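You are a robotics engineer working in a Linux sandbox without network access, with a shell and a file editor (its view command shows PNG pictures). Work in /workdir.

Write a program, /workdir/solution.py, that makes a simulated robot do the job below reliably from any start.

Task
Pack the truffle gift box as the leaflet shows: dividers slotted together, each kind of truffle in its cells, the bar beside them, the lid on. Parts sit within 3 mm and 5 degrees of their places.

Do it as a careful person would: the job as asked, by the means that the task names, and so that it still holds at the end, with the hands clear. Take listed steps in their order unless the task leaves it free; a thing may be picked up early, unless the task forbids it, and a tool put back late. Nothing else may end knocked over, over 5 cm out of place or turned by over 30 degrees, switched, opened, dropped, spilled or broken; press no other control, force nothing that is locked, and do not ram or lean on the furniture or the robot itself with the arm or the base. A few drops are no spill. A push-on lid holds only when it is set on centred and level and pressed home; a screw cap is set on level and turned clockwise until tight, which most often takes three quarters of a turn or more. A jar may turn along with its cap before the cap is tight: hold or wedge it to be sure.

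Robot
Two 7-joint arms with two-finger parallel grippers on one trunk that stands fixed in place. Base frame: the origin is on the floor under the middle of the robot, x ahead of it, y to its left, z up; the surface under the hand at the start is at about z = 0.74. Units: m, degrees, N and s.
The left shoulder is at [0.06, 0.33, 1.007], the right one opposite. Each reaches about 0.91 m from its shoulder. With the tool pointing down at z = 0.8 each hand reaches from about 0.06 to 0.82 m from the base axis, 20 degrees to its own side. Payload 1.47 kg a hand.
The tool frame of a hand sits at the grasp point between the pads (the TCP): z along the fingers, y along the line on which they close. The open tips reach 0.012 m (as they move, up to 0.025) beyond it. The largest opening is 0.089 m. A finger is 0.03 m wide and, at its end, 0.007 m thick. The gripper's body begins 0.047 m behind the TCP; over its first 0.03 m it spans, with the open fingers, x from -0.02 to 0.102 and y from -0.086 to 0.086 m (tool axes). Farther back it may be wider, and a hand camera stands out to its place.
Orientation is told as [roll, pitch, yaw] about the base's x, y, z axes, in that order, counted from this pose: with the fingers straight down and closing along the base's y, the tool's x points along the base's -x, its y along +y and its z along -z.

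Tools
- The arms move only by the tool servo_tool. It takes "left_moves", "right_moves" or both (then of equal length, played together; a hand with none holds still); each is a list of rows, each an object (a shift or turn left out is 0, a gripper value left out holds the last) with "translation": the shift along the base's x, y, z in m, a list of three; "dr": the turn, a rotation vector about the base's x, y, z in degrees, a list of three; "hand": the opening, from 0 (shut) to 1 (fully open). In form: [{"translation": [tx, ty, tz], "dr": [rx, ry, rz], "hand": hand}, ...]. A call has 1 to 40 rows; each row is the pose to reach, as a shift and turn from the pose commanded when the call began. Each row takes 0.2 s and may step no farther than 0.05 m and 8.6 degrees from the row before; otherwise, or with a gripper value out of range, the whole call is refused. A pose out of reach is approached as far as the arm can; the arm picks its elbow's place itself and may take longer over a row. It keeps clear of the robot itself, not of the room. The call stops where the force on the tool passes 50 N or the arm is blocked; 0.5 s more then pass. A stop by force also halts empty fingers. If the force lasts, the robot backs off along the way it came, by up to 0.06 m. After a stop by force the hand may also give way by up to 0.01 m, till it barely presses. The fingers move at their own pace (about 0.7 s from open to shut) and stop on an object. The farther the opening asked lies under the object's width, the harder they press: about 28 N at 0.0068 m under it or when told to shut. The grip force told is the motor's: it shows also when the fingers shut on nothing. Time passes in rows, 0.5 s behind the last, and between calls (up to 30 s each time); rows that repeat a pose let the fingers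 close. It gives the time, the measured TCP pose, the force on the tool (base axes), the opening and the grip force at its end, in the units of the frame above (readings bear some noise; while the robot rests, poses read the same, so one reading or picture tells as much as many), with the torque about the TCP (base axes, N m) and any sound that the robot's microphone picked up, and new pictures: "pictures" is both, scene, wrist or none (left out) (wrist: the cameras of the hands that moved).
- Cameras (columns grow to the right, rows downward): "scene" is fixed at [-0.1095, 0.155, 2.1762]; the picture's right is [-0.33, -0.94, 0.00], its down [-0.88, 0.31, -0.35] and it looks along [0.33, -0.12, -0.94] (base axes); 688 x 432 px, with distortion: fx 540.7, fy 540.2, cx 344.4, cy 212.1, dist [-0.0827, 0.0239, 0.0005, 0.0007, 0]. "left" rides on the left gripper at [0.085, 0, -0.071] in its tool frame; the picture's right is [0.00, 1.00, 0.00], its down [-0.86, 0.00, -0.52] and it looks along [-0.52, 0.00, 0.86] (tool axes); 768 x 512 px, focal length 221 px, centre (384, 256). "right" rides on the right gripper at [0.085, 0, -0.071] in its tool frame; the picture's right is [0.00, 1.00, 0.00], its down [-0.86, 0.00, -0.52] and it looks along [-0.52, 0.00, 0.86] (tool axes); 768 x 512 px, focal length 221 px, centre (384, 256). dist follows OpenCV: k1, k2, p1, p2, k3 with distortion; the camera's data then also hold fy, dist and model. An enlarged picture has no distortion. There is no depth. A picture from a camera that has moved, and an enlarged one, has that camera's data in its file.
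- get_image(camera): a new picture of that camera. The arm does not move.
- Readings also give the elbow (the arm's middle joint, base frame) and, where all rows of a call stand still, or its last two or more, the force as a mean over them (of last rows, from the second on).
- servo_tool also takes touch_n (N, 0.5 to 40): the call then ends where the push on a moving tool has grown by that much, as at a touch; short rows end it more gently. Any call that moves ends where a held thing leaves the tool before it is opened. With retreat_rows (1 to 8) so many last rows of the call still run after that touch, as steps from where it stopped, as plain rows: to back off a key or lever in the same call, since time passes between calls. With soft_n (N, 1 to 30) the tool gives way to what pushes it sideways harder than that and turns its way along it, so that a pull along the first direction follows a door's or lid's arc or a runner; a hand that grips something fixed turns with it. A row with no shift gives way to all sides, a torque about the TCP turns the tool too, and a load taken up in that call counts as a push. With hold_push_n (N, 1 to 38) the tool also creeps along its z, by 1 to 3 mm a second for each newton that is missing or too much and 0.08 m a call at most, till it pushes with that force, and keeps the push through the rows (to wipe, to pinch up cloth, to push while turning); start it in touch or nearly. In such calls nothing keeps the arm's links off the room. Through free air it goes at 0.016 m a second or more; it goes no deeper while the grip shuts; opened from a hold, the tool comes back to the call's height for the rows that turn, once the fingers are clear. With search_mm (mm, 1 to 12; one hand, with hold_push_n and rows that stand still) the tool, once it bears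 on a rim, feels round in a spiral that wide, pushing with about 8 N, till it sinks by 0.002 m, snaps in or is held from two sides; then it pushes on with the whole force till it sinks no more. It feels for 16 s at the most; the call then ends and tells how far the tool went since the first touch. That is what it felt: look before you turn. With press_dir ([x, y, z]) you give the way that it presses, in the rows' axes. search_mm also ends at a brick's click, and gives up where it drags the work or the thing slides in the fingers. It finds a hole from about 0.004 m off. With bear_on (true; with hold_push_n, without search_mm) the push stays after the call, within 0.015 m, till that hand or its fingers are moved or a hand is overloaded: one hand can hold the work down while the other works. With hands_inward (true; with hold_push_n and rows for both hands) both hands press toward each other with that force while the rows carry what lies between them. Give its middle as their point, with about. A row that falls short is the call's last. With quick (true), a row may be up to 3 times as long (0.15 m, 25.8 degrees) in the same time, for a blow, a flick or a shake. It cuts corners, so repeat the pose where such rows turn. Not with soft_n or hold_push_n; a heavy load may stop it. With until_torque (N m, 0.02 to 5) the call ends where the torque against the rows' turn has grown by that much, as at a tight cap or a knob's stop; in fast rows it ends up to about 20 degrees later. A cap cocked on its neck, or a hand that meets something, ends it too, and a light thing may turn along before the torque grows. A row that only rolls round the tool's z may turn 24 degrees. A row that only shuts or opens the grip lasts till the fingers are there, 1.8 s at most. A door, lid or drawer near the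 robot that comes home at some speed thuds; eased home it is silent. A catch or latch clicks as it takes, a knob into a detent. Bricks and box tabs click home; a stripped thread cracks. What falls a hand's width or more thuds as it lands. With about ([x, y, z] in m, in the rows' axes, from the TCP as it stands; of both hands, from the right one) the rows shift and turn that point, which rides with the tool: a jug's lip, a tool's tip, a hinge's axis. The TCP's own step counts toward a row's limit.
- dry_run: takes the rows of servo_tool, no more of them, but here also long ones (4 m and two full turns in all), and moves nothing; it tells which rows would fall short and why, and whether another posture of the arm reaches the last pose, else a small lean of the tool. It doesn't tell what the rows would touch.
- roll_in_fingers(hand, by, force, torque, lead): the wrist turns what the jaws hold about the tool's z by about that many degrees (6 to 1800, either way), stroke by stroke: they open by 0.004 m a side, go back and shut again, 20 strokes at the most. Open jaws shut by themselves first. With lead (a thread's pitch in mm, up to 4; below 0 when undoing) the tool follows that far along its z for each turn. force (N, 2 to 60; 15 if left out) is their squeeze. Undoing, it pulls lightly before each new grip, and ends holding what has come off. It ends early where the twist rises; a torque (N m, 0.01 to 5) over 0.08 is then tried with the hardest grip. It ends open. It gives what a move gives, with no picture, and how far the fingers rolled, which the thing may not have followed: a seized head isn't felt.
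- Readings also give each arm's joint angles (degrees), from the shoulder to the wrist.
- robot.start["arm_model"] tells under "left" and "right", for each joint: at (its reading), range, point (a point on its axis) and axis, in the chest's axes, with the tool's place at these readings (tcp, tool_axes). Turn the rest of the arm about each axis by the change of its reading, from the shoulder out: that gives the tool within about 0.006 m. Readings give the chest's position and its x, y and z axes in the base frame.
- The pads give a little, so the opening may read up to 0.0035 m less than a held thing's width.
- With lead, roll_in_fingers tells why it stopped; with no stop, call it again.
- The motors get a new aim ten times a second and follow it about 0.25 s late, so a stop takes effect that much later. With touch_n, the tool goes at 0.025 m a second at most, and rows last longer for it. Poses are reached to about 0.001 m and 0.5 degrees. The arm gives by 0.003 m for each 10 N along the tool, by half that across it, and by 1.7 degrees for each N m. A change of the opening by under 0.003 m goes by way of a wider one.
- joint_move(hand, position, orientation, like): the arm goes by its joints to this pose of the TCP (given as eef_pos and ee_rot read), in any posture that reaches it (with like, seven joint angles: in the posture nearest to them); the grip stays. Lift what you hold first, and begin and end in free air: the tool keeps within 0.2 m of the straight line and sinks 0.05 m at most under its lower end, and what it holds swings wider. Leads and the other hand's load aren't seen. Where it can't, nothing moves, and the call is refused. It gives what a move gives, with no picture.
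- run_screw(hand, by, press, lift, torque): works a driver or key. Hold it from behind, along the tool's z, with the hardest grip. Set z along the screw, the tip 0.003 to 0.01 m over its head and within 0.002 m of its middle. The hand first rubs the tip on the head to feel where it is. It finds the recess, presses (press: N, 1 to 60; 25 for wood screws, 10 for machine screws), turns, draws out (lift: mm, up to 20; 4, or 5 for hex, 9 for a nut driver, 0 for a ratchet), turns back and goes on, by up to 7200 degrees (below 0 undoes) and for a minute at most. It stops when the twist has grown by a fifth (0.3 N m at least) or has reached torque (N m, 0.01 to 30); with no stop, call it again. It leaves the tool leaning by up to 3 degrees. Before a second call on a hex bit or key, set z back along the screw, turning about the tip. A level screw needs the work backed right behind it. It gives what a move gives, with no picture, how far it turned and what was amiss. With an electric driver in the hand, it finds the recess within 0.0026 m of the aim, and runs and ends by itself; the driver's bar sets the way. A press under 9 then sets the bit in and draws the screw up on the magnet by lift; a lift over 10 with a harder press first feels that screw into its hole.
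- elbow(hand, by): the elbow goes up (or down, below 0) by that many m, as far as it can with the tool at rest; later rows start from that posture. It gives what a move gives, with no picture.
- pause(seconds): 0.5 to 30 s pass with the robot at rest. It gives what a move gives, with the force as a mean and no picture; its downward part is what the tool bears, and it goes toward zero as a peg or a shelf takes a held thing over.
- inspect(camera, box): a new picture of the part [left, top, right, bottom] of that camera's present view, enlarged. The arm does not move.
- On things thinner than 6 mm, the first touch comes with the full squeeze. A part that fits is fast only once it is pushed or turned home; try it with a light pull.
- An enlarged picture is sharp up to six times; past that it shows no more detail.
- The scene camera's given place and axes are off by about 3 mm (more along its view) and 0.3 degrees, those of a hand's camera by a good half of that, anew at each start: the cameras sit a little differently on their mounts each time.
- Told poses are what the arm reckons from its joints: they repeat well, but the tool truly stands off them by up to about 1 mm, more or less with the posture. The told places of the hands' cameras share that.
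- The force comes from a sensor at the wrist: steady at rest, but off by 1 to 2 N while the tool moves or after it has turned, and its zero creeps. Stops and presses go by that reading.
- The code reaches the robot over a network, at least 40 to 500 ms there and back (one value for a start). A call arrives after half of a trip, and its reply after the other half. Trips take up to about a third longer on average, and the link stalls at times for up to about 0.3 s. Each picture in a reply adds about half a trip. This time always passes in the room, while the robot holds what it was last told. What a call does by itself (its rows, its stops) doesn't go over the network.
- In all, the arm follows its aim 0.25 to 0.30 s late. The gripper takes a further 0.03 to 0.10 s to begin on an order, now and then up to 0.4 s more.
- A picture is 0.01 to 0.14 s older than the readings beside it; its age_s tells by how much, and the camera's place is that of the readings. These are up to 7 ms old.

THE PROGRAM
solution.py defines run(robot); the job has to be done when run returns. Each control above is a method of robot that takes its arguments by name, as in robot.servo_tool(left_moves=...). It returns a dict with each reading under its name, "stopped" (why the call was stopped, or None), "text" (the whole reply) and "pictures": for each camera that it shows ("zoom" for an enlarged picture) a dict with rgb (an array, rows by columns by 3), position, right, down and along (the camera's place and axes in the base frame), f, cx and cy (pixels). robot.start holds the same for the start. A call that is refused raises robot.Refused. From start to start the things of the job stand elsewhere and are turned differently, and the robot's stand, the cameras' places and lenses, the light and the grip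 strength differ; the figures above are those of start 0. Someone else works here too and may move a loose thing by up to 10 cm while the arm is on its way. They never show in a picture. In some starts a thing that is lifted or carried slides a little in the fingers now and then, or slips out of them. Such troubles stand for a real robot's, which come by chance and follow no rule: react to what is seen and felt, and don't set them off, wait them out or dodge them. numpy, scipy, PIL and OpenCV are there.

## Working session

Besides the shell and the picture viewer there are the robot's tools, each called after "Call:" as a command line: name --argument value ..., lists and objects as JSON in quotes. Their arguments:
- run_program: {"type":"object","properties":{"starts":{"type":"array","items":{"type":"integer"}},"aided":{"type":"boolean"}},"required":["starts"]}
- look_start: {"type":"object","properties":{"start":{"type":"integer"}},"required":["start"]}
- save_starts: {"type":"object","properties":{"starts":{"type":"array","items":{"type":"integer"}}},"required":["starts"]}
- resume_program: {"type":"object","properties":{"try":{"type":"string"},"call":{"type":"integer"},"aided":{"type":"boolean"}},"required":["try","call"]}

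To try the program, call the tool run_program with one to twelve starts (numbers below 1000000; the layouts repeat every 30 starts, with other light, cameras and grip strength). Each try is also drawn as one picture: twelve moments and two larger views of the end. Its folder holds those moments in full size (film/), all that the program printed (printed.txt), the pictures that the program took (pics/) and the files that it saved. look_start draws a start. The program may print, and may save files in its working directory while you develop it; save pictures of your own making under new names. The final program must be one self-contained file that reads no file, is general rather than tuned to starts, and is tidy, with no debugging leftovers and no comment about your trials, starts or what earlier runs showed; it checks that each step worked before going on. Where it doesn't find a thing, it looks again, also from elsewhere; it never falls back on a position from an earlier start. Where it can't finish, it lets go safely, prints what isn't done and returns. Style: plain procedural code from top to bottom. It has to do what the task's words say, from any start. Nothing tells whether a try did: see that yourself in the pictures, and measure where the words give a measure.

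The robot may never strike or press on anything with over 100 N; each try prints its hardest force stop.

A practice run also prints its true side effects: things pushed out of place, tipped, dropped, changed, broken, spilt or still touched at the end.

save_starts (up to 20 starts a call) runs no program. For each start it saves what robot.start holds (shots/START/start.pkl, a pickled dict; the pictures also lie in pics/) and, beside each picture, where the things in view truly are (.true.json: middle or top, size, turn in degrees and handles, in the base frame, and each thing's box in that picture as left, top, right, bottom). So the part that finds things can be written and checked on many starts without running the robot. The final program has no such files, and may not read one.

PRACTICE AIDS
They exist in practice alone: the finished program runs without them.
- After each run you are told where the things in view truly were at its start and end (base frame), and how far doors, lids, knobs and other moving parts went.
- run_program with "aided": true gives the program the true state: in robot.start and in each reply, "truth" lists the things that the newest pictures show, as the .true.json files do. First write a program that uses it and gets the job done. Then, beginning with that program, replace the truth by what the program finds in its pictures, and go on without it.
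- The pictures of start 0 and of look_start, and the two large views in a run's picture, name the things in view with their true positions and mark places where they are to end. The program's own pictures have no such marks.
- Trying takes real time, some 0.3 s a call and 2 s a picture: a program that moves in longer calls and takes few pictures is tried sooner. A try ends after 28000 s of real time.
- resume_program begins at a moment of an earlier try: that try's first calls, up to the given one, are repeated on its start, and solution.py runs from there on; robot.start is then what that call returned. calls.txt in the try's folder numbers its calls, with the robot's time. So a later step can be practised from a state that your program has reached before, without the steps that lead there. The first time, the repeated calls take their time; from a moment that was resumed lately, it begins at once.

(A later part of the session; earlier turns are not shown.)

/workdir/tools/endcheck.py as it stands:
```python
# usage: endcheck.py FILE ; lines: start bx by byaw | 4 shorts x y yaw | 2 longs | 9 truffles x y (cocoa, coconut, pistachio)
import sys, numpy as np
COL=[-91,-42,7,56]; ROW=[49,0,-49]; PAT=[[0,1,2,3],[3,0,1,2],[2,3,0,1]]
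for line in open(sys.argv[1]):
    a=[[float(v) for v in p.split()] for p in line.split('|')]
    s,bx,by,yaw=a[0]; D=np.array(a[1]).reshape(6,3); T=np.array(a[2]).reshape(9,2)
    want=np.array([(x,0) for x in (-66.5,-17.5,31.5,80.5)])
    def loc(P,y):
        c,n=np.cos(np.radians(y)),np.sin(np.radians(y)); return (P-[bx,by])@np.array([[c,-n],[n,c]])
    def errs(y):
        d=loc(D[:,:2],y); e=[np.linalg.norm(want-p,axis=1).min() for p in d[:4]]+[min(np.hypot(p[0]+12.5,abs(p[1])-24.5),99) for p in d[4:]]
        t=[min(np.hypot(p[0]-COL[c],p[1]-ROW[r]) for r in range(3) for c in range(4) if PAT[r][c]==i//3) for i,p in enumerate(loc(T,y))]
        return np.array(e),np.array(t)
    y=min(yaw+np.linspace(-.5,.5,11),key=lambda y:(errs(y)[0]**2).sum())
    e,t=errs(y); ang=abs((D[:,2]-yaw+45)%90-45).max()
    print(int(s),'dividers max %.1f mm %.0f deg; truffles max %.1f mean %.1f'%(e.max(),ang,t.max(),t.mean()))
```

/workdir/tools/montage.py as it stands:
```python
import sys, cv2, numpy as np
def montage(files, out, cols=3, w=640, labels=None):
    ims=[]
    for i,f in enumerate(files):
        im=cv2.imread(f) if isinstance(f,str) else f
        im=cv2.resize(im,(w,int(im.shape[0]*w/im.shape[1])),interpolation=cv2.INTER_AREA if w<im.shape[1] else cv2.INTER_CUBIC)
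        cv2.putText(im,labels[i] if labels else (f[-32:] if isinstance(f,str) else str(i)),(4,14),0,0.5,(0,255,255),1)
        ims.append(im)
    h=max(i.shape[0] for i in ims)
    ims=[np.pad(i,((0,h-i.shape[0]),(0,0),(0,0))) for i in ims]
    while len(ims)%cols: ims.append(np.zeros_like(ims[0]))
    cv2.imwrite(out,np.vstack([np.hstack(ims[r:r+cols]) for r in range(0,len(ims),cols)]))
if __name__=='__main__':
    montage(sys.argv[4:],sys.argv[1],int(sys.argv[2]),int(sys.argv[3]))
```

Call:
run_program --starts '[211,242,245,248,251,254,257,260,263,266,269]' --aided false

```text
start 211: the program ran to its end; ended at 1136 s after 802 calls; force stops 0; side effects: none; picture: runs/057_start211/film.png
truly, at the start (base frame, m): gift box middle [0.511, 0.088, 0.753], turned -104.0 degrees; short card divider middle [0.621, 0.431, 0.755], turned -98.0 degrees; short card divider middle [0.653, 0.427, 0.755], turned -98.0 degrees; short card divider middle [0.686, 0.422, 0.755], turned -98.0 degrees; short card divider middle [0.719, 0.418, 0.755], turned -98.0 degrees; long card divider middle [0.751, 0.412, 0.755], turned -98.0 degrees; long card divider middle [0.784, 0.407, 0.755], turned -98.0 degrees; cocoa truffle middle [0.439, -0.106, 0.762], turned 142.0 degrees; cocoa truffle middle [0.504, -0.108, 0.762], turned 171.0 degrees; cocoa truffle middle [0.597, -0.111, 0.762], turned -72.0 degrees; coconut truffle middle [0.457, -0.213, 0.762], turned 78.0 degrees; coconut truffle middle [0.51, -0.2, 0.762], turned -89.0 degrees; coconut truffle middle [0.604, -0.217, 0.762], turned -9.0 degrees; pistachio truffle middle [0.437, -0.296, 0.762], turned 30.0 degrees; pistachio truffle middle [0.498, -0.268, 0.762], turned -148.0 degrees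; pistachio truffle middle [0.61, -0.277, 0.762], turned -38.0 degrees
truly, at the end (base frame, m): gift box middle [0.512, 0.088, 0.753], turned -104.0 degrees; short card divider middle [0.529, 0.153, 0.755], turned 166.0 degrees; short card divider middle [0.517, 0.106, 0.755], turned 166.0 degrees; short card divider middle [0.505, 0.058, 0.755], turned 166.0 degrees; short card divider middle [0.494, 0.01, 0.755], turned 166.0 degrees; long card divider middle [0.539, 0.095, 0.755], turned -104.0 degrees; long card divider middle [0.492, 0.107, 0.755], turned -104.0 degrees; cocoa truffle middle [0.524, 0.129, 0.761], turned 155.0 degrees; cocoa truffle middle [0.583, 0.164, 0.761], turned -179.0 degrees; cocoa truffle middle [0.463, 0.095, 0.761], turned -59.0 degrees; coconut truffle middle [0.57, 0.118, 0.761], turned 78.0 degrees; coconut truffle middle [0.452, 0.046, 0.761], turned -74.0 degrees; coconut truffle middle [0.512, 0.082, 0.761], turned -7.0 degrees; pistachio truffle middle [0.5, 0.034, 0.761], turned 59.0 degrees; pistachio truffle middle [0.559, 0.071, 0.761], turned -133.0 degrees; pistachio truffle middle [0.487, 0.189, 0.761], turned -28.0 degrees
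A truffle slipped out of the fingers.
The box is packed and closed.

start 242: the program ran to its end; ended at 925 s after 636 calls; force stops 0; side effects: none; picture: runs/057_start242/film.png
truly, at the start (base frame, m): gift box middle [0.489, 0.023, 0.753], turned -84.0 degrees; short card divider middle [0.606, 0.363, 0.755], turned -86.0 degrees; short card divider middle [0.639, 0.366, 0.755], turned -86.0 degrees; short card divider middle [0.672, 0.368, 0.755], turned -86.0 degrees; short card divider middle [0.705, 0.371, 0.755], turned -86.0 degrees; long card divider middle [0.738, 0.373, 0.755], turned -86.0 degrees; long card divider middle [0.771, 0.375, 0.755], turned -86.0 degrees; cocoa truffle middle [0.376, -0.222, 0.756], turned 86.0 degrees; cocoa truffle middle [0.505, -0.189, 0.762], turned -90.0 degrees; cocoa truffle middle [0.561, -0.13, 0.756], turned -23.0 degrees; coconut truffle middle [0.441, -0.253, 0.762], turned -90.0 degrees; coconut truffle middle [0.505, -0.253, 0.762], turned -90.0 degrees; coconut truffle middle [0.569, -0.253, 0.762], turned -90.0 degrees; pistachio truffle middle [0.41, -0.329, 0.762], turned -27.0 degrees; pistachio truffle middle [0.505, -0.317, 0.762], turned -90.0 degrees; pistachio truffle middle [0.661, -0.283, 0.756], turned -59.0 degrees
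truly, at the end (base frame, m): gift box middle [0.49, 0.023, 0.753], turned -84.0 degrees; short card divider middle [0.483, 0.089, 0.755], turned -174.0 degrees; short card divider middle [0.488, 0.041, 0.755], turned -174.0 degrees; short card divider middle [0.494, -0.008, 0.755], turned -174.0 degrees; short card divider middle [0.499, -0.057, 0.755], turned -174.0 degrees; long card divider middle [0.513, 0.038, 0.755], turned -84.0 degrees; long card divider middle [0.465, 0.033, 0.755], turned -84.0 degrees; cocoa truffle middle [0.442, 0.011, 0.761], turned 103.0 degrees; cocoa truffle middle [0.529, 0.119, 0.761], turned -71.0 degrees; cocoa truffle middle [0.485, 0.064, 0.761], turned -64.0 degrees; coconut truffle middle [0.447, -0.038, 0.761], turned -72.0 degrees; coconut truffle middle [0.534, 0.071, 0.761], turned -72.0 degrees; coconut truffle middle [0.491, 0.017, 0.761], turned -72.0 degrees; pistachio truffle middle [0.432, 0.108, 0.761], turned -8.0 degrees; pistachio truffle middle [0.54, 0.021, 0.761], turned -72.0 degrees; pistachio truffle middle [0.497, -0.033, 0.761], turned -40.0 degrees
A truffle slipped out of the fingers.
The box is packed and closed.

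start 245: the program ran to its end; ended at 957 s after 655 calls; force stops 0; side effects: none; picture: runs/057_start245/film.png
truly, at the start (base frame, m): gift box middle [0.391, 0.03, 0.753], turned 77.0 degrees; short card divider middle [0.522, 0.312, 0.755], turned -77.0 degrees; short card divider middle [0.554, 0.319, 0.755], turned -77.0 degrees; short card divider middle [0.587, 0.327, 0.755], turned -77.0 degrees; short card divider middle [0.619, 0.334, 0.755], turned -77.0 degrees; long card divider middle [0.651, 0.34, 0.755], turned -77.0 degrees; long card divider middle [0.683, 0.348, 0.755], turned -77.0 degrees; cocoa truffle middle [0.321, -0.155, 0.756], turned 6.0 degrees; cocoa truffle middle [0.398, -0.207, 0.762], turned -87.0 degrees; cocoa truffle middle [0.462, -0.204, 0.762], turned -87.0 degrees; coconut truffle middle [0.284, -0.229, 0.756], turned 106.0 degrees; coconut truffle middle [0.402, -0.271, 0.762], turned -87.0 degrees; coconut truffle middle [0.496, -0.274, 0.762], turned 53.0 degrees; pistachio truffle middle [0.342, -0.339, 0.762], turned -87.0 degrees; pistachio truffle middle [0.442, -0.33, 0.762], turned -18.0 degrees; pistachio truffle middle [0.575, -0.237, 0.756], turned 19.0 degrees
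truly, at the end (base frame, m): gift box middle [0.391, 0.028, 0.753], turned 77.0 degrees; short card divider middle [0.376, -0.037, 0.755], turned 167.0 degrees; short card divider middle [0.387, 0.01, 0.755], turned 167.0 degrees; short card divider middle [0.399, 0.058, 0.755], turned 167.0 degrees; short card divider middle [0.41, 0.106, 0.755], turned 167.0 degrees; long card divider middle [0.365, 0.021, 0.755], turned 77.0 degrees; long card divider middle [0.413, 0.01, 0.755], turned 77.0 degrees; cocoa truffle middle [0.44, 0.022, 0.761], turned 10.0 degrees; cocoa truffle middle [0.322, -0.049, 0.761], turned 2.0 degrees; cocoa truffle middle [0.382, -0.013, 0.761], turned -58.0 degrees; coconut truffle middle [0.452, 0.071, 0.761], turned 106.0 degrees; coconut truffle middle [0.334, -0.003, 0.761], turned -71.0 degrees; coconut truffle middle [0.393, 0.034, 0.761], turned 96.0 degrees; pistachio truffle middle [0.404, 0.082, 0.761], turned -71.0 degrees; pistachio truffle middle [0.345, 0.046, 0.761], turned 1.0 degrees; pistachio truffle middle [0.419, -0.073, 0.761], turned 0.0 degrees
The box is packed and closed.

start 248: the program ran to its end; ended at 1184 s after 791 calls; force stops 0; side effects: none; picture: runs/057_start248/film.png
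truly, at the start (base frame, m): gift box middle [0.46, 0.193, 0.753], turned -80.0 degrees; short card divider middle [0.587, 0.564, 0.755], turned -101.0 degrees; short card divider middle [0.619, 0.558, 0.755], turned -101.0 degrees; short card divider middle [0.651, 0.551, 0.755], turned -101.0 degrees; short card divider middle [0.684, 0.545, 0.755], turned -101.0 degrees; long card divider middle [0.716, 0.537, 0.755], turned -101.0 degrees; long card divider middle [0.748, 0.531, 0.755], turned -101.0 degrees; cocoa truffle middle [0.363, 0.004, 0.762], turned -122.0 degrees; cocoa truffle middle [0.431, -0.03, 0.762], turned -88.0 degrees; cocoa truffle middle [0.521, -0.006, 0.762], turned -102.0 degrees; coconut truffle middle [0.344, -0.073, 0.762], turned -169.0 degrees; coconut truffle middle [0.434, -0.094, 0.762], turned -88.0 degrees; coconut truffle middle [0.557, -0.09, 0.756], turned 92.0 degrees; pistachio truffle middle [0.343, -0.132, 0.762], turned -10.0 degrees; pistachio truffle middle [0.389, -0.153, 0.762], turned 1.0 degrees; pistachio truffle middle [0.5, -0.155, 0.762], turned -88.0 degrees
truly, at the end (base frame, m): gift box middle [0.462, 0.193, 0.753], turned -81.0 degrees; short card divider middle [0.452, 0.258, 0.755], turned 10.0 degrees; short card divider middle [0.459, 0.21, 0.755], turned -171.0 degrees; short card divider middle [0.467, 0.162, 0.755], turned -170.0 degrees; short card divider middle [0.475, 0.113, 0.755], turned -170.0 degrees; long card divider middle [0.484, 0.209, 0.755], turned -81.0 degrees; long card divider middle [0.436, 0.2, 0.755], turned -81.0 degrees; cocoa truffle middle [0.455, 0.234, 0.761], turned -95.0 degrees; cocoa truffle middle [0.496, 0.291, 0.761], turned -60.0 degrees; cocoa truffle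 middle [0.415, 0.178, 0.761], turned -40.0 degrees; coconut truffle middle [0.463, 0.185, 0.761], turned -139.0 degrees; coconut truffle middle [0.504, 0.242, 0.761], turned -41.0 degrees; coconut truffle middle [0.423, 0.129, 0.761], turned 144.0 degrees; pistachio truffle middle [0.471, 0.138, 0.761], turned 24.0 degrees; pistachio truffle middle [0.512, 0.194, 0.761], turned 47.0 degrees; pistachio truffle middle [0.399, 0.274, 0.761], turned -21.0 degrees
The divider slipped out of the fingers.
A truffle slipped out of the fingers.
A truffle slipped out of the fingers.
The box is packed and closed.

start 251: the program ran to its end; ended at 588 s after 309 calls; force stops 0; side effects: none; picture: runs/057_start251/film.png
truly, at the start (base frame, m): gift box middle [0.433, 0.165, 0.753], turned -90.0 degrees; short card divider middle [0.549, 0.503, 0.755], turned -91.0 degrees; short card divider middle [0.582, 0.502, 0.755], turned -91.0 degrees; short card divider middle [0.615, 0.502, 0.755], turned -91.0 degrees; short card divider middle [0.648, 0.502, 0.755], turned -91.0 degrees; long card divider middle [0.681, 0.501, 0.755], turned -91.0 degrees; long card divider middle [0.714, 0.501, 0.755], turned -91.0 degrees; cocoa truffle middle [0.275, -0.034, 0.756], turned -177.0 degrees; cocoa truffle middle [0.409, 0.021, 0.756], turned -16.0 degrees; cocoa truffle middle [0.469, -0.039, 0.762], turned -90.0 degrees; coconut truffle middle [0.333, -0.086, 0.762], turned 30.0 degrees; coconut truffle middle [0.395, -0.109, 0.762], turned -40.0 degrees; coconut truffle middle [0.469, -0.103, 0.762], turned -90.0 degrees; pistachio truffle middle [0.28, -0.189, 0.756], turned -142.0 degrees; pistachio truffle middle [0.411, -0.183, 0.762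], turned 48.0 degrees; pistachio truffle middle [0.469, -0.167, 0.762], turned -90.0 degrees
truly, at the end (base frame, m): gift box middle [0.433, 0.165, 0.753], turned -90.0 degrees; short card divider middle [0.433, 0.231, 0.755], turned 0.0 degrees; short card divider middle [0.433, 0.182, 0.755], turned 180.0 degrees; short card divider middle [0.433, 0.133, 0.755], turned 180.0 degrees; short card divider middle [0.432, 0.084, 0.755], turned 179.0 degrees; long card divider middle [0.458, 0.176, 0.755], turned -90.0 degrees; long card divider middle [0.72, 0.501, 0.755], turned -91.0 degrees; cocoa truffle middle [0.275, -0.034, 0.756], turned -177.0 degrees; cocoa truffle middle [0.409, 0.021, 0.756], turned -16.0 degrees; cocoa truffle middle [0.469, -0.039, 0.762], turned -90.0 degrees; coconut truffle middle [0.333, -0.086, 0.762], turned 30.0 degrees; coconut truffle middle [0.395, -0.109, 0.762], turned -40.0 degrees; coconut truffle middle [0.469, -0.103, 0.762], turned -90.0 degrees; pistachio truffle middle [0.28, -0.189, 0.756], turned -142.0 degrees; pistachio truffle middle [0.411, -0.183, 0.762], turned 48.0 degrees; pistachio truffle middle [0.469, -0.167, 0.762], turned -90.0 degrees
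Stopped: the divider cannot be brought to its place. Not done: the long dividers, the truffles, the bar, the lid

start 254: the program ran to its end; ended at 1036 s after 725 calls; force stops 0; side effects: none; picture: runs/057_start254/film.png
truly, at the start (base frame, m): gift box middle [0.389, 0.056, 0.753], turned 98.0 degrees; short card divider middle [0.518, 0.392, 0.755], turned -83.0 degrees; short card divider middle [0.551, 0.396, 0.755], turned -83.0 degrees; short card divider middle [0.583, 0.4, 0.755], turned -83.0 degrees; short card divider middle [0.616, 0.404, 0.755], turned -83.0 degrees; long card divider middle [0.649, 0.408, 0.755], turned -83.0 degrees; long card divider middle [0.682, 0.412, 0.755], turned -83.0 degrees; cocoa truffle middle [0.286, -0.156, 0.756], turned -70.0 degrees; cocoa truffle middle [0.411, -0.13, 0.762], turned 9.0 degrees; cocoa truffle middle [0.497, -0.15, 0.762], turned 39.0 degrees; coconut truffle middle [0.298, -0.227, 0.759], turned 105.0 degrees; coconut truffle middle [0.38, -0.208, 0.762], turned 143.0 degrees; coconut truffle middle [0.448, -0.214, 0.762], turned 172.0 degrees; pistachio truffle middle [0.277, -0.307, 0.756], turned -48.0 degrees; pistachio truffle middle [0.393, -0.271, 0.762], turned -102.0 degrees; pistachio truffle middle [0.558, -0.304, 0.756], turned -67.0 degrees
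truly, at the end (base frame, m): gift box middle [0.391, 0.053, 0.753], turned 98.0 degrees; short card divider middle [0.4, -0.013, 0.755], turned -172.0 degrees; short card divider middle [0.393, 0.035, 0.755], turned -172.0 degrees; short card divider middle [0.386, 0.084, 0.755], turned -172.0 degrees; short card divider middle [0.379, 0.133, 0.755], turned -172.0 degrees; long card divider middle [0.368, 0.037, 0.755], turned 98.0 degrees; long card divider middle [0.417, 0.044, 0.755], turned 98.0 degrees; cocoa truffle middle [0.439, 0.066, 0.761], turned 52.0 degrees; cocoa truffle middle [0.355, -0.045, 0.761], turned 39.0 degrees; cocoa truffle middle [0.397, 0.01, 0.761], turned 70.0 degrees; coconut truffle middle [0.433, 0.116, 0.761], turned 139.0 degrees; coconut truffle middle [0.348, 0.004, 0.761], turned 174.0 degrees; coconut truffle middle [0.39, 0.06, 0.761], turned -156.0 degrees; pistachio truffle middle [0.382, 0.109, 0.761], turned -16.0 degrees; pistachio truffle middle [0.453, -0.031, 0.761], turned -45.0 degrees; pistachio truffle middle [0.342, 0.052, 0.761], turned -37.0 degrees
The box is packed and closed.

start 257: the program ran to its end; ended at 1072 s after 676 calls; force stops 0; side effects: none; picture: runs/057_start257/film.png
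truly, at the start (base frame, m): gift box middle [0.408, 0.022, 0.753], turned -78.0 degrees; short card divider middle [0.514, 0.331, 0.755], turned -84.0 degrees; short card divider middle [0.547, 0.335, 0.755], turned -84.0 degrees; short card divider middle [0.579, 0.338, 0.755], turned -84.0 degrees; short card divider middle [0.612, 0.342, 0.755], turned -84.0 degrees; long card divider middle [0.645, 0.345, 0.755], turned -84.0 degrees; long card divider middle [0.678, 0.348, 0.755], turned -84.0 degrees; cocoa truffle middle [0.296, -0.162, 0.76], turned -142.0 degrees; cocoa truffle middle [0.405, -0.189, 0.762], turned -90.0 degrees; cocoa truffle middle [0.517, -0.166, 0.759], turned -117.0 degrees; coconut truffle middle [0.34, -0.229, 0.762], turned 171.0 degrees; coconut truffle middle [0.405, -0.253, 0.762], turned -90.0 degrees; coconut truffle middle [0.503, -0.264, 0.762], turned -146.0 degrees; pistachio truffle middle [0.278, -0.285, 0.756], turned -57.0 degrees; pistachio truffle middle [0.405, -0.317, 0.762], turned -90.0 degrees; pistachio truffle middle [0.461, -0.35, 0.762], turned -39.0 degrees
truly, at the end (base frame, m): gift box middle [0.409, 0.021, 0.753], turned -79.0 degrees; short card divider middle [0.397, 0.086, 0.755], turned -169.0 degrees; short card divider middle [0.406, 0.038, 0.755], turned -169.0 degrees; short card divider middle [0.415, -0.01, 0.755], turned -169.0 degrees; short card divider middle [0.425, -0.058, 0.755], turned -169.0 degrees; long card divider middle [0.431, 0.037, 0.755], turned -79.0 degrees; long card divider middle [0.383, 0.028, 0.755], turned -79.0 degrees; cocoa truffle middle [0.401, 0.063, 0.761], turned -122.0 degrees; cocoa truffle middle [0.439, 0.119, 0.761], turned -65.0 degrees; cocoa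 truffle middle [0.363, 0.004, 0.761], turned -68.0 degrees; coconut truffle middle [0.449, 0.071, 0.761], turned -156.0 degrees; coconut truffle middle [0.411, 0.013, 0.761], turned -63.0 degrees; coconut truffle middle [0.372, -0.045, 0.761], turned -118.0 degrees; pistachio truffle middle [0.343, 0.1, 0.761], turned -30.0 degrees; pistachio truffle middle [0.458, 0.023, 0.761], turned -63.0 degrees; pistachio truffle middle [0.421, -0.034, 0.761], turned -5.0 degrees
The box is packed and closed.

start 260: the program ran to its end; ended at 1277 s after 800 calls; force stops 0; side effects: none; picture: runs/057_start260/film.png
truly, at the start (base frame, m): gift box middle [0.529, 0.105, 0.753], turned -90.0 degrees; short card divider middle [0.642, 0.44, 0.755], turned -106.0 degrees; short card divider middle [0.674, 0.431, 0.755], turned -106.0 degrees; short card divider middle [0.706, 0.422, 0.755], turned -106.0 degrees; short card divider middle [0.737, 0.413, 0.755], turned -106.0 degrees; long card divider middle [0.769, 0.404, 0.755], turned -106.0 degrees; long card divider middle [0.801, 0.395, 0.755], turned -106.0 degrees; cocoa truffle middle [0.378, -0.134, 0.756], turned 2.0 degrees; cocoa truffle middle [0.49, -0.138, 0.762], turned 129.0 degrees; cocoa truffle middle [0.57, -0.108, 0.762], turned 129.0 degrees; coconut truffle middle [0.371, -0.218, 0.756], turned -156.0 degrees; coconut truffle middle [0.511, -0.201, 0.762], turned -88.0 degrees; coconut truffle middle [0.569, -0.169, 0.762], turned 158.0 degrees; pistachio truffle middle [0.449, -0.267, 0.762], turned -88.0 degrees; pistachio truffle middle [0.513, -0.265, 0.762], turned -88.0 degrees; pistachio truffle middle [0.577, -0.263, 0.762], turned -88.0 degrees
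truly, at the end (base frame, m): gift box middle [0.531, 0.104, 0.753], turned -91.0 degrees; short card divider middle [0.532, 0.17, 0.755], turned 0.0 degrees; short card divider middle [0.532, 0.121, 0.755], turned 179.0 degrees; short card divider middle [0.531, 0.072, 0.755], turned 0.0 degrees; short card divider middle [0.531, 0.023, 0.755], turned 180.0 degrees; long card divider middle [0.557, 0.116, 0.755], turned -91.0 degrees; long card divider middle [0.508, 0.116, 0.755], turned -90.0 degrees; cocoa truffle middle [0.482, 0.097, 0.761], turned 33.0 degrees; cocoa truffle middle [0.582, 0.194, 0.761], turned 161.0 degrees; cocoa truffle middle [0.531, 0.145, 0.761], turned 173.0 degrees; coconut truffle middle [0.482, 0.049, 0.761], turned -127.0 degrees; coconut truffle middle [0.532, 0.097, 0.761], turned -57.0 degrees; coconut truffle middle [0.582, 0.146, 0.761], turned -159.0 degrees; pistachio truffle middle [0.532, 0.049, 0.761], turned -45.0 degrees; pistachio truffle middle [0.581, 0.097, 0.761], turned -58.0 degrees; pistachio truffle middle [0.483, 0.195, 0.761], turned -58.0 degrees
The divider slipped out of the fingers.
A truffle slipped out of the fingers.
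A truffle slipped out of the fingers.
A truffle slipped out of the fingers.
The box is packed and closed.

start 263: the program ran to its end; ended at 1033 s after 664 calls; force stops 0; side effects: none; picture: runs/057_start263/film.png
truly, at the start (base frame, m): gift box middle [0.398, 0.123, 0.753], turned -87.0 degrees; short card divider middle [0.495, 0.47, 0.755], turned -88.0 degrees; short card divider middle [0.528, 0.472, 0.755], turned -88.0 degrees; short card divider middle [0.561, 0.473, 0.755], turned -88.0 degrees; short card divider middle [0.594, 0.474, 0.755], turned -88.0 degrees; long card divider middle [0.627, 0.475, 0.755], turned -88.0 degrees; long card divider middle [0.66, 0.477, 0.755], turned -88.0 degrees; cocoa truffle middle [0.35, -0.078, 0.762], turned -91.0 degrees; cocoa truffle middle [0.414, -0.063, 0.762], turned 113.0 degrees; cocoa truffle middle [0.496, -0.068, 0.762], turned 65.0 degrees; coconut truffle middle [0.278, -0.078, 0.756], turned 106.0 degrees; coconut truffle middle [0.412, -0.143, 0.762], turned -91.0 degrees; coconut truffle middle [0.535, -0.164, 0.756], turned 123.0 degrees; pistachio truffle middle [0.355, -0.244, 0.762], turned -90.0 degrees; pistachio truffle middle [0.411, -0.207, 0.762], turned -91.0 degrees; pistachio truffle middle [0.49, -0.237, 0.762], turned -18.0 degrees
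truly, at the end (base frame, m): gift box middle [0.4, 0.125, 0.753], turned -87.0 degrees; short card divider middle [0.396, 0.191, 0.755], turned -177.0 degrees; short card divider middle [0.399, 0.143, 0.755], turned -177.0 degrees; short card divider middle [0.402, 0.094, 0.755], turned -177.0 degrees; short card divider middle [0.405, 0.045, 0.755], turned -177.0 degrees; long card divider middle [0.423, 0.139, 0.755], turned -87.0 degrees; long card divider middle [0.375, 0.136, 0.755], turned -87.0 degrees; cocoa truffle middle [0.444, 0.218, 0.761], turned -73.0 degrees; cocoa truffle middle [0.398, 0.166, 0.761], turned 128.0 degrees; cocoa truffle middle [0.351, 0.115, 0.761], turned 79.0 degrees; coconut truffle middle [0.355, 0.066, 0.761], turned -162.0 degrees; coconut truffle middle [0.447, 0.169, 0.761], turned -73.0 degrees; coconut truffle middle [0.4, 0.117, 0.761], turned 176.0 degrees; pistachio truffle middle [0.403, 0.069, 0.761], turned -73.0 degrees; pistachio truffle middle [0.45, 0.121, 0.761], turned -73.0 degrees; pistachio truffle middle [0.345, 0.213, 0.761], turned -6.0 degrees
The box is packed and closed.

start 266: the program ran to its end; ended at 1237 s after 827 calls; force stops 0; side effects: none; picture: runs/057_start266/film.png
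truly, at the start (base frame, m): gift box middle [0.476, 0.082, 0.753], turned -86.0 degrees; short card divider middle [0.568, 0.448, 0.755], turned -107.0 degrees; short card divider middle [0.599, 0.438, 0.755], turned -107.0 degrees; short card divider middle [0.631, 0.428, 0.755], turned -107.0 degrees; short card divider middle [0.662, 0.418, 0.755], turned -107.0 degrees; long card divider middle [0.693, 0.408, 0.755], turned -107.0 degrees; long card divider middle [0.725, 0.398, 0.755], turned -107.0 degrees; cocoa truffle middle [0.41, -0.127, 0.762], turned -93.0 degrees; cocoa truffle middle [0.469, -0.122, 0.762], turned 57.0 degrees; cocoa truffle middle [0.536, -0.114, 0.762], turned 10.0 degrees; coconut truffle middle [0.328, -0.175, 0.756], turned -83.0 degrees; coconut truffle middle [0.466, -0.209, 0.762], turned 89.0 degrees; coconut truffle middle [0.535, -0.197, 0.762], turned -93.0 degrees; pistachio truffle middle [0.324, -0.232, 0.756], turned -135.0 degrees; pistachio truffle middle [0.457, -0.264, 0.762], turned 164.0 degrees; pistachio truffle middle [0.548, -0.257, 0.762], turned -89.0 degrees
truly, at the end (base frame, m): gift box middle [0.478, 0.081, 0.753], turned -86.0 degrees; short card divider middle [0.474, 0.148, 0.755], turned -176.0 degrees; short card divider middle [0.477, 0.099, 0.755], turned -176.0 degrees; short card divider middle [0.481, 0.05, 0.755], turned -176.0 degrees; short card divider middle [0.485, 0.0, 0.755], turned -176.0 degrees; long card divider middle [0.502, 0.095, 0.755], turned -86.0 degrees; long card divider middle [0.454, 0.091, 0.755], turned -86.0 degrees; cocoa truffle middle [0.476, 0.122, 0.761], turned -76.0 degrees; cocoa truffle middle [0.52, 0.175, 0.761], turned 74.0 degrees; cocoa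 truffle middle [0.43, 0.071, 0.761], turned 19.0 degrees; coconut truffle middle [0.479, 0.074, 0.761], turned -53.0 degrees; coconut truffle middle [0.523, 0.127, 0.761], turned 106.0 degrees; coconut truffle middle [0.433, 0.021, 0.761], turned -47.0 degrees; pistachio truffle middle [0.422, 0.168, 0.761], turned -37.0 degrees; pistachio truffle middle [0.483, 0.025, 0.761], turned -178.0 degrees; pistachio truffle middle [0.527, 0.078, 0.761], turned -71.0 degrees
A truffle slipped out of the fingers.
A truffle slipped out of the fingers.
A truffle slipped out of the fingers.
A truffle slipped out of the fingers.
A truffle slipped out of the fingers.
A truffle slipped out of the fingers.
The box is packed and closed.

start 269: the program ran to its end; ended at 950 s after 657 calls; force stops 0; side effects: none; picture: runs/057_start269/film.png
truly, at the start (base frame, m): gift box middle [0.443, 0.084, 0.753], turned -109.0 degrees; short card divider middle [0.593, 0.391, 0.755], turned -83.0 degrees; short card divider middle [0.626, 0.395, 0.755], turned -83.0 degrees; short card divider middle [0.659, 0.399, 0.755], turned -83.0 degrees; short card divider middle [0.691, 0.403, 0.755], turned -83.0 degrees; long card divider middle [0.724, 0.406, 0.755], turned -83.0 degrees; long card divider middle [0.757, 0.41, 0.755], turned -83.0 degrees; cocoa truffle middle [0.348, -0.109, 0.762], turned -99.0 degrees; cocoa truffle middle [0.449, -0.078, 0.756], turned -53.0 degrees; cocoa truffle middle [0.508, -0.119, 0.762], turned -63.0 degrees; coconut truffle middle [0.328, -0.197, 0.759], turned -114.0 degrees; coconut truffle middle [0.44, -0.199, 0.762], turned -91.0 degrees; coconut truffle middle [0.504, -0.201, 0.762], turned -91.0 degrees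; pistachio truffle middle [0.389, -0.229, 0.762], turned -166.0 degrees; pistachio truffle middle [0.439, -0.263, 0.762], turned -91.0 degrees; pistachio truffle middle [0.6, -0.262, 0.756], turned 122.0 degrees
truly, at the end (base frame, m): gift box middle [0.444, 0.083, 0.753], turned -109.0 degrees; short card divider middle [0.466, 0.146, 0.755], turned -19.0 degrees; short card divider middle [0.45, 0.1, 0.755], turned 161.0 degrees; short card divider middle [0.434, 0.054, 0.755], turned 161.0 degrees; short card divider middle [0.417, 0.007, 0.755], turned 161.0 degrees; long card divider middle [0.472, 0.087, 0.755], turned -109.0 degrees; long card divider middle [0.425, 0.103, 0.755], turned -109.0 degrees; cocoa truffle middle [0.396, 0.093, 0.761], turned -86.0 degrees; cocoa truffle middle [0.458, 0.124, 0.761], turned -77.0 degrees; cocoa truffle middle [0.521, 0.152, 0.761], turned 25.0 degrees; coconut truffle middle [0.38, 0.046, 0.761], turned -95.0 degrees; coconut truffle middle [0.504, 0.107, 0.761], turned -76.0 degrees; coconut truffle middle [0.442, 0.077, 0.761], turned -75.0 degrees; pistachio truffle middle [0.425, 0.03, 0.761], turned -165.0 degrees; pistachio truffle middle [0.488, 0.061, 0.761], turned -94.0 degrees; pistachio truffle middle [0.428, 0.185, 0.761], turned -60.0 degrees
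The box is packed and closed.
```

```bash
cd /workdir && cp solution.py final_v33.py && cp -r parts parts_v33 && cat > view/e57.txt <<'EOF'
211 512 88 -104 | 529 153 166 517 106 166 505 58 166 494 10 166 539 95 -104 492 107 -104 | 524 129 583 164 463 95 570 118 452 46 512 82 500 34 559 71 487 189
242 490 23 -84 | 483 89 -174 488 41 -174 494 -8 -174 499 -57 -174 513 38 -84 465 33 -84 | 442 11 529 119 485 64 447 -38 534 71 491 17 432 108 540 21 497 -33
245 391 28 77 | 376 -37 167 387 10 167 399 58 167 410 106 167 365 21 77 413 10 77 | 440 22 322 -49 382 -13 452 71 334 -3 393 34 404 82 345 46 419 -73
248 462 193 -81 | 452 258 10 459 210 -171 467 162 -170 475 113 -170 484 209 -81 436 200 -81 | 455 234 496 291 415 178 463 185 504 242 423 129 471 138 512 194 399 274
254 391 53 98 | 400 -13 -172 393 35 -172 386 84 -172 379 133 -172 368 37 98 417 44 98 | 439 66 355 -45 397 10 433 116 348 4 390 60 382 109 453 -31 342 52
257 409 21 -79 | 397 86 -169 406 38 -169 415 -10 -169 425 -58 -169 431 37 -79 383 28 -79 | 401 63 439 119 363 4 449 71 411 13 372 -45 343 100 458 23 421 -34
260 531 104 -91 | 532 170 0 532 121 179 531 72 0 531 23 180 557 116 -91 508 116 -90 | 482 97 582 194 531 145 482 49 532 97 582 146 532 49 581 97 483 195
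263 400 125 -87 | 396 191 -177 399 143 -177 402 94 -177 405 45 -177 423 139 -87 375 136 -87 | 444 218 398 166 351 115 355 66 447 169 400 117 403 69 450 121 345 213
266 478 81 -86 | 474 148 -176 477 99 -176 481 50 -176 485 0 -176 502 95 -86 454 91 -86 | 476 122 520 175 430 71 479 74 523 127 433 21 422 168 483 25 527 78
269 444 83 -109 | 466 146 -19 450 100 161 434 54 161 417 7 161 472 87 -109 425 103 -109 | 396 93 458 124 521 152 380 46 504 107 442 77 425 30 488 61 428 185
EOF
python3 tools/endcheck.py view/e57.txt; cut -c1-60 runs/057_start251/calls.txt | tail -150 | awk '{printf "%s:%s:%s ", $1,$2,substr($4,1,5)}'; ls runs/057_start251/pics/*.png | tail -60 | xargs -n1 basename | tr '\n' ' '; python3 tools/montage.py view/b.png 5 380 $(ls runs/057_start251/pics/*.png | tail -50 | head -30); grep -n "^def find_fallen" -A 45 solution.py; grep -n "^def pick(" -B 22 -A 16 solution.py
```

```text
211 dividers max 1.3 mm 0 deg; truffles max 2.1 mean 1.6
242 dividers max 0.8 mm 0 deg; truffles max 1.0 mean 0.7
245 dividers max 1.1 mm 0 deg; truffles max 1.8 mean 0.9
248 dividers max 1.4 mm 1 deg; truffles max 1.1 mean 0.6
254 dividers max 0.8 mm 0 deg; truffles max 1.6 mean 1.0
257 dividers max 1.0 mm 0 deg; truffles max 1.7 mean 1.1
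260 dividers max 1.6 mm 1 deg; truffles max 1.8 mean 1.1
263 dividers max 0.7 mm 0 deg; truffles max 1.1 mean 0.8
266 dividers max 1.5 mm 0 deg; truffles max 1.4 mean 0.7
269 dividers max 0.8 mm 0 deg; truffles max 1.4 mean 0.7
160:270.1:servo 161:270.6:dry_r 162:274.2:servo 163:274.4:inspe 164:274.9:dry_r 165:281.3:servo 166:281.5:inspe 167:283.8:dry_r 168:285.7:servo 169:285.9:inspe 170:286.5:dry_r 171:290.0:servo 172:290.2:inspe 173:290.7:dry_r 174:293.1:servo 175:293.3:inspe 176:296.1:dry_r 177:303.5:servo 178:304.7:servo 179:306.9:servo 180:308.2:servo 181:309.5:servo 182:311.1:servo 183:311.5:dry_r 184:314.5:servo 185:316.1:joint 186:316.3:dry_r 187:319.5:servo 188:319.7:inspe 189:320.3:dry_r 190:326.6:servo 191:326.8:inspe 192:328.9:dry_r 193:331.0:servo 194:331.2:inspe 195:331.8:dry_r 196:338.5:servo 197:338.8:inspe 198:339.2:dry_r 199:345.0:servo 200:345.2:inspe 201:349.2:dry_r 202:354.0:servo 203:355.4:servo 204:357.8:servo 205:359.1:servo 206:360.3:servo 207:361.9:servo 208:362.3:dry_r 209:365.4:servo 210:366.8:joint 211:367.0:dry_r 212:370.1:servo 213:370.4:inspe 214:370.9:dry_r 215:377.2:servo 216:377.5:inspe 217:379.7:dry_r 218:381.7:servo 219:381.9:inspe 220:382.5:dry_r 221:389.2:servo 222:389.4:inspe 223:389.9:dry_r 224:395.8:servo 225:396.0:inspe 226:399.6:dry_r 227:402.8:servo 228:404.2:servo 229:406.3:servo 230:407.5:servo 231:409.1:servo 232:409.5:dry_r 233:412.6:servo 234:413.8:joint 235:414.1:dry_r 236:417.2:servo 237:417.4:inspe 238:418.0:dry_r 239:424.4:servo 240:424.6:inspe 241:426.5:dry_r 242:428.7:servo 243:428.9:inspe 244:429.5:dry_r 245:435.9:servo 246:436.1:inspe 247:436.5:dry_r 248:442.3:servo 249:442.5:inspe 250:450.1:dry_r 251:454.9:servo 252:456.1:servo 253:458.1:servo 254:459.9:servo 255:461.2:servo 256:462.8:servo 257:463.2:dry_r 258:466.4:servo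 259:467.8:joint 260:468.0:dry_r 261:471.2:servo 262:471.4:inspe 263:471.9:dry_r 264:478.3:servo 265:478.4:inspe 266:480.4:dry_r 267:482.4:servo 268:482.6:inspe 269:483.1:dry_r 270:489.5:servo 271:489.7:inspe 272:490.1:dry_r 273:495.9:servo 274:496.1:inspe 275:505.3:dry_r 276:510.5:servo 277:510.7:inspe 278:511.2:dry_r 279:517.6:servo 280:517.8:inspe 281:519.9:dry_r 282:521.6:servo 283:521.8:inspe 284:522.3:dry_r 285:525.9:servo 286:526.1:inspe 287:526.5:dry_r 288:528.9:servo 289:529.0:inspe 290:538.2:dry_r 291:546.2:servo 292:548.4:servo 293:548.6:inspe 294:549.1:dry_r 295:555.4:servo 296:555.7:inspe 297:557.8:dry_r 298:559.7:servo 299:559.9:inspe 300:560.4:dry_r 301:566.8:servo 302:567.0:inspe 303:567.4:dry_r 304:573.2:servo 305:573.4:inspe 306:583.0:dry_r 307:586.1:servo 308:586.3:dry_r 309:587.5:servo 086_zoom.png 095_zoom.png 096_zoom.png 103_zoom.png 104_zoom.png 108_zoom.png 116_zoom.png 117_zoom.png 124_zoom.png 125_zoom.png 129_zoom.png 137_zoom.png 138_zoom.png 145_zoom.png 146_zoom.png 150_zoom.png 158_zoom.png 159_zoom.png 165_zoom.png 166_zoom.png 170_zoom.png 178_zoom.png 179_zoom.png 186_zoom.png 187_zoom.png 193_zoom.png 196_zoom.png 199_zoom.png 203_zoom.png 206_zoom.png 220_zoom.png 224_zoom.png 227_zoom.png 230_zoom.png 234_zoom.png 248_zoom.png 251_zoom.png 254_zoom.png 258_zoom.png 261_zoom.png 274_zoom.png 277_zoom.png 280_zoom.png 284_zoom.png 287_zoom.png 301_zoom.png 304_zoom.png 307_zoom.png 311_zoom.png 314_zoom.png 317_zoom.png 321_zoom.png 324_zoom.png 327_zoom.png 330_zoom.png 335_zoom.png 338_zoom.png 341_zoom.png 344_zoom.png 347_zoom.png 1331:def find_fallen(hand, item):
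1332-    """Seeks a thing round where it was lost, then on the whole table, and measures it; returns the hand for it."""
1333-    forget(item)
1334-    around = np.append(item.frame[:2, 3], TABLE) + CUBE * [0.17, 0.17, 0]
1335-    for aside, enough in ((None, 0.5), (0, 0.4), (-0.06, 0.3)):
1336-        park(OTHER[hand])
1337-        views = [look_from(hand, around, side) for side in WIDE_SIDES] if aside is None else survey(aside)
1338-        for other in named('rack') + named('lid') + named('box'):
1339-            refit(views, other)
1340-        if fit_colour(views, item) > 0.25:
1341-            hand = call_hand(item.frame[:3, 3], hand)
1342-            across = unit(np.cross(UP, item.frame[:3, 0]))
1343-            views = [look_from(hand, extent_of(item, 0.015), 0.19 * UP + step * across) for step in (0, -0.11, 0.11)]
1344-            if (fit_colour(views, item) > 0.6 and fit_lit(views, item, SPREAD * [3, 3, 3, 8, 4, 4], 0.006) > enough
1345-                    and extent_of(item)[:, 2].min() > TABLE - 0.006):
1346-                state.things.append(item)
1347-                if item.name != 'lid':
1348-                    turn_right_way(views, item)
1349-                return hand
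1350-    raise Stuck(f'a fallen {item.name} is nowhere to be seen')
1351-
1352-
1353-def pick_cuboid(hand, item):
1354-    """Picks up a cuboid however it lies, and passes it on till it is held by its top; returns that hand, or None."""
1355-    upper = sorted(range(4), key=lambda side: (item.frame @ side_grip(item, side, 0, 0))[2, 2])[:2]
1356-    for shallower, room, side in itertools.product((0, 0.002, 0.004), (FINGER_ROOM, 0.005), upper):
1357-        final = [(cost, backed(grip, shallower)) for cost, grip in top_grips(hand, item) if side == 0]
1358-        others = [(cost, backed(grip, shallower)) for cost, grip in passing_grips(hand, item, side, range(-42, 43, 6))]
1359-        grip = approach(hand, item, final + others, thickness_of(item, side) + room)
1360-        if grip is not None:
1361-            break
1362-    if grip is None or not grasp(hand, item.frame @ grip, thickness_of(item, side), feel_of(item, side)):
1363-        return None
1364-    hold_square(hand, item)
1365-    move(hand, raised(state.aim[hand], 0.035), step=0.008)
1366-    if any(grip is other for _, other in final):
1367-        return hand
1368-    for _ in range(4):
1369-        if hand_over(hand, item, 0, top_grips(OTHER[hand], item, [0])):
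1370-            return OTHER[hand]
1371-        if not any(hand_over(hand, item, side, passing_grips(OTHER[hand], item, side)) for side in range(4)):
1372-            break
1373-        hand = OTHER[hand]
1374-    raise Stuck(f'a fallen {item.name} cannot be turned upright')
1375-
1376-
1091-def grasp(hand, goal, thickness, beyond=0.0):
1092-    """Goes in to a grip and shuts the fingers; True if they hold something about this thick, else it backs off."""
1093-    opening = width(hand)
1094-    move(hand, backed(goal, 0.02))
1095-    if lower(hand, goal, 5, beyond) < 0.002 and 0.5 * thickness < set_fingers(hand, 0) < thickness + 0.003:
1096-        return True
1097-    set_fingers(hand, opening)
1098-    move(hand, backed(goal, 0.035))
1099-    return False
1100-
1101-
1102-def still_there(hand, item):
1103-    """A last look from over the grip; True if the thing has hardly moved."""
1104-    before = item.frame
1105-    if fit([snap(hand, extent_of(item, 0.01))], item, reach=0.004) < 0.55:
1106-        item.frame = before
1107-        locate(item, hand)
1108-        return False
1109-    distance, angle = difference(before, item.frame)
1110-    return distance < 0.005 and angle < 3
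1111-
1112-
1113:def pick(hand, base, grips, thickness):
1114-    """Shuts the fingers by one of these (cost, grip) on a thing that stands on the table; True if they hold."""
1115-    for _ in range(4):
1116-        grip = approach(hand, base, grips, thickness + FINGER_ROOM)
1117-        if grip is None:
1118-            return False
1119-        if still_there(hand, base):
1120-            return grasp(hand, base.frame @ grip, thickness)
1121-    return False
1122-
1123-
1124-def seat_for(hand, seats, grip):
1125-    """Of these seats in the box, the lowest that this grip can serve, with the least turning; or None."""
1126-    outline, things, usable = outline_of(hand, 0.03), named('leaflet') + named('wall'), []
1127-    for seat in seats:
1128-        goal = state.box.frame @ seat @ grip
1129-        if all(within_reach(hand, raised(goal, z)) for z in (0, 0.05)) and clearance(goal, outline, things, 0) > 0.005:
```

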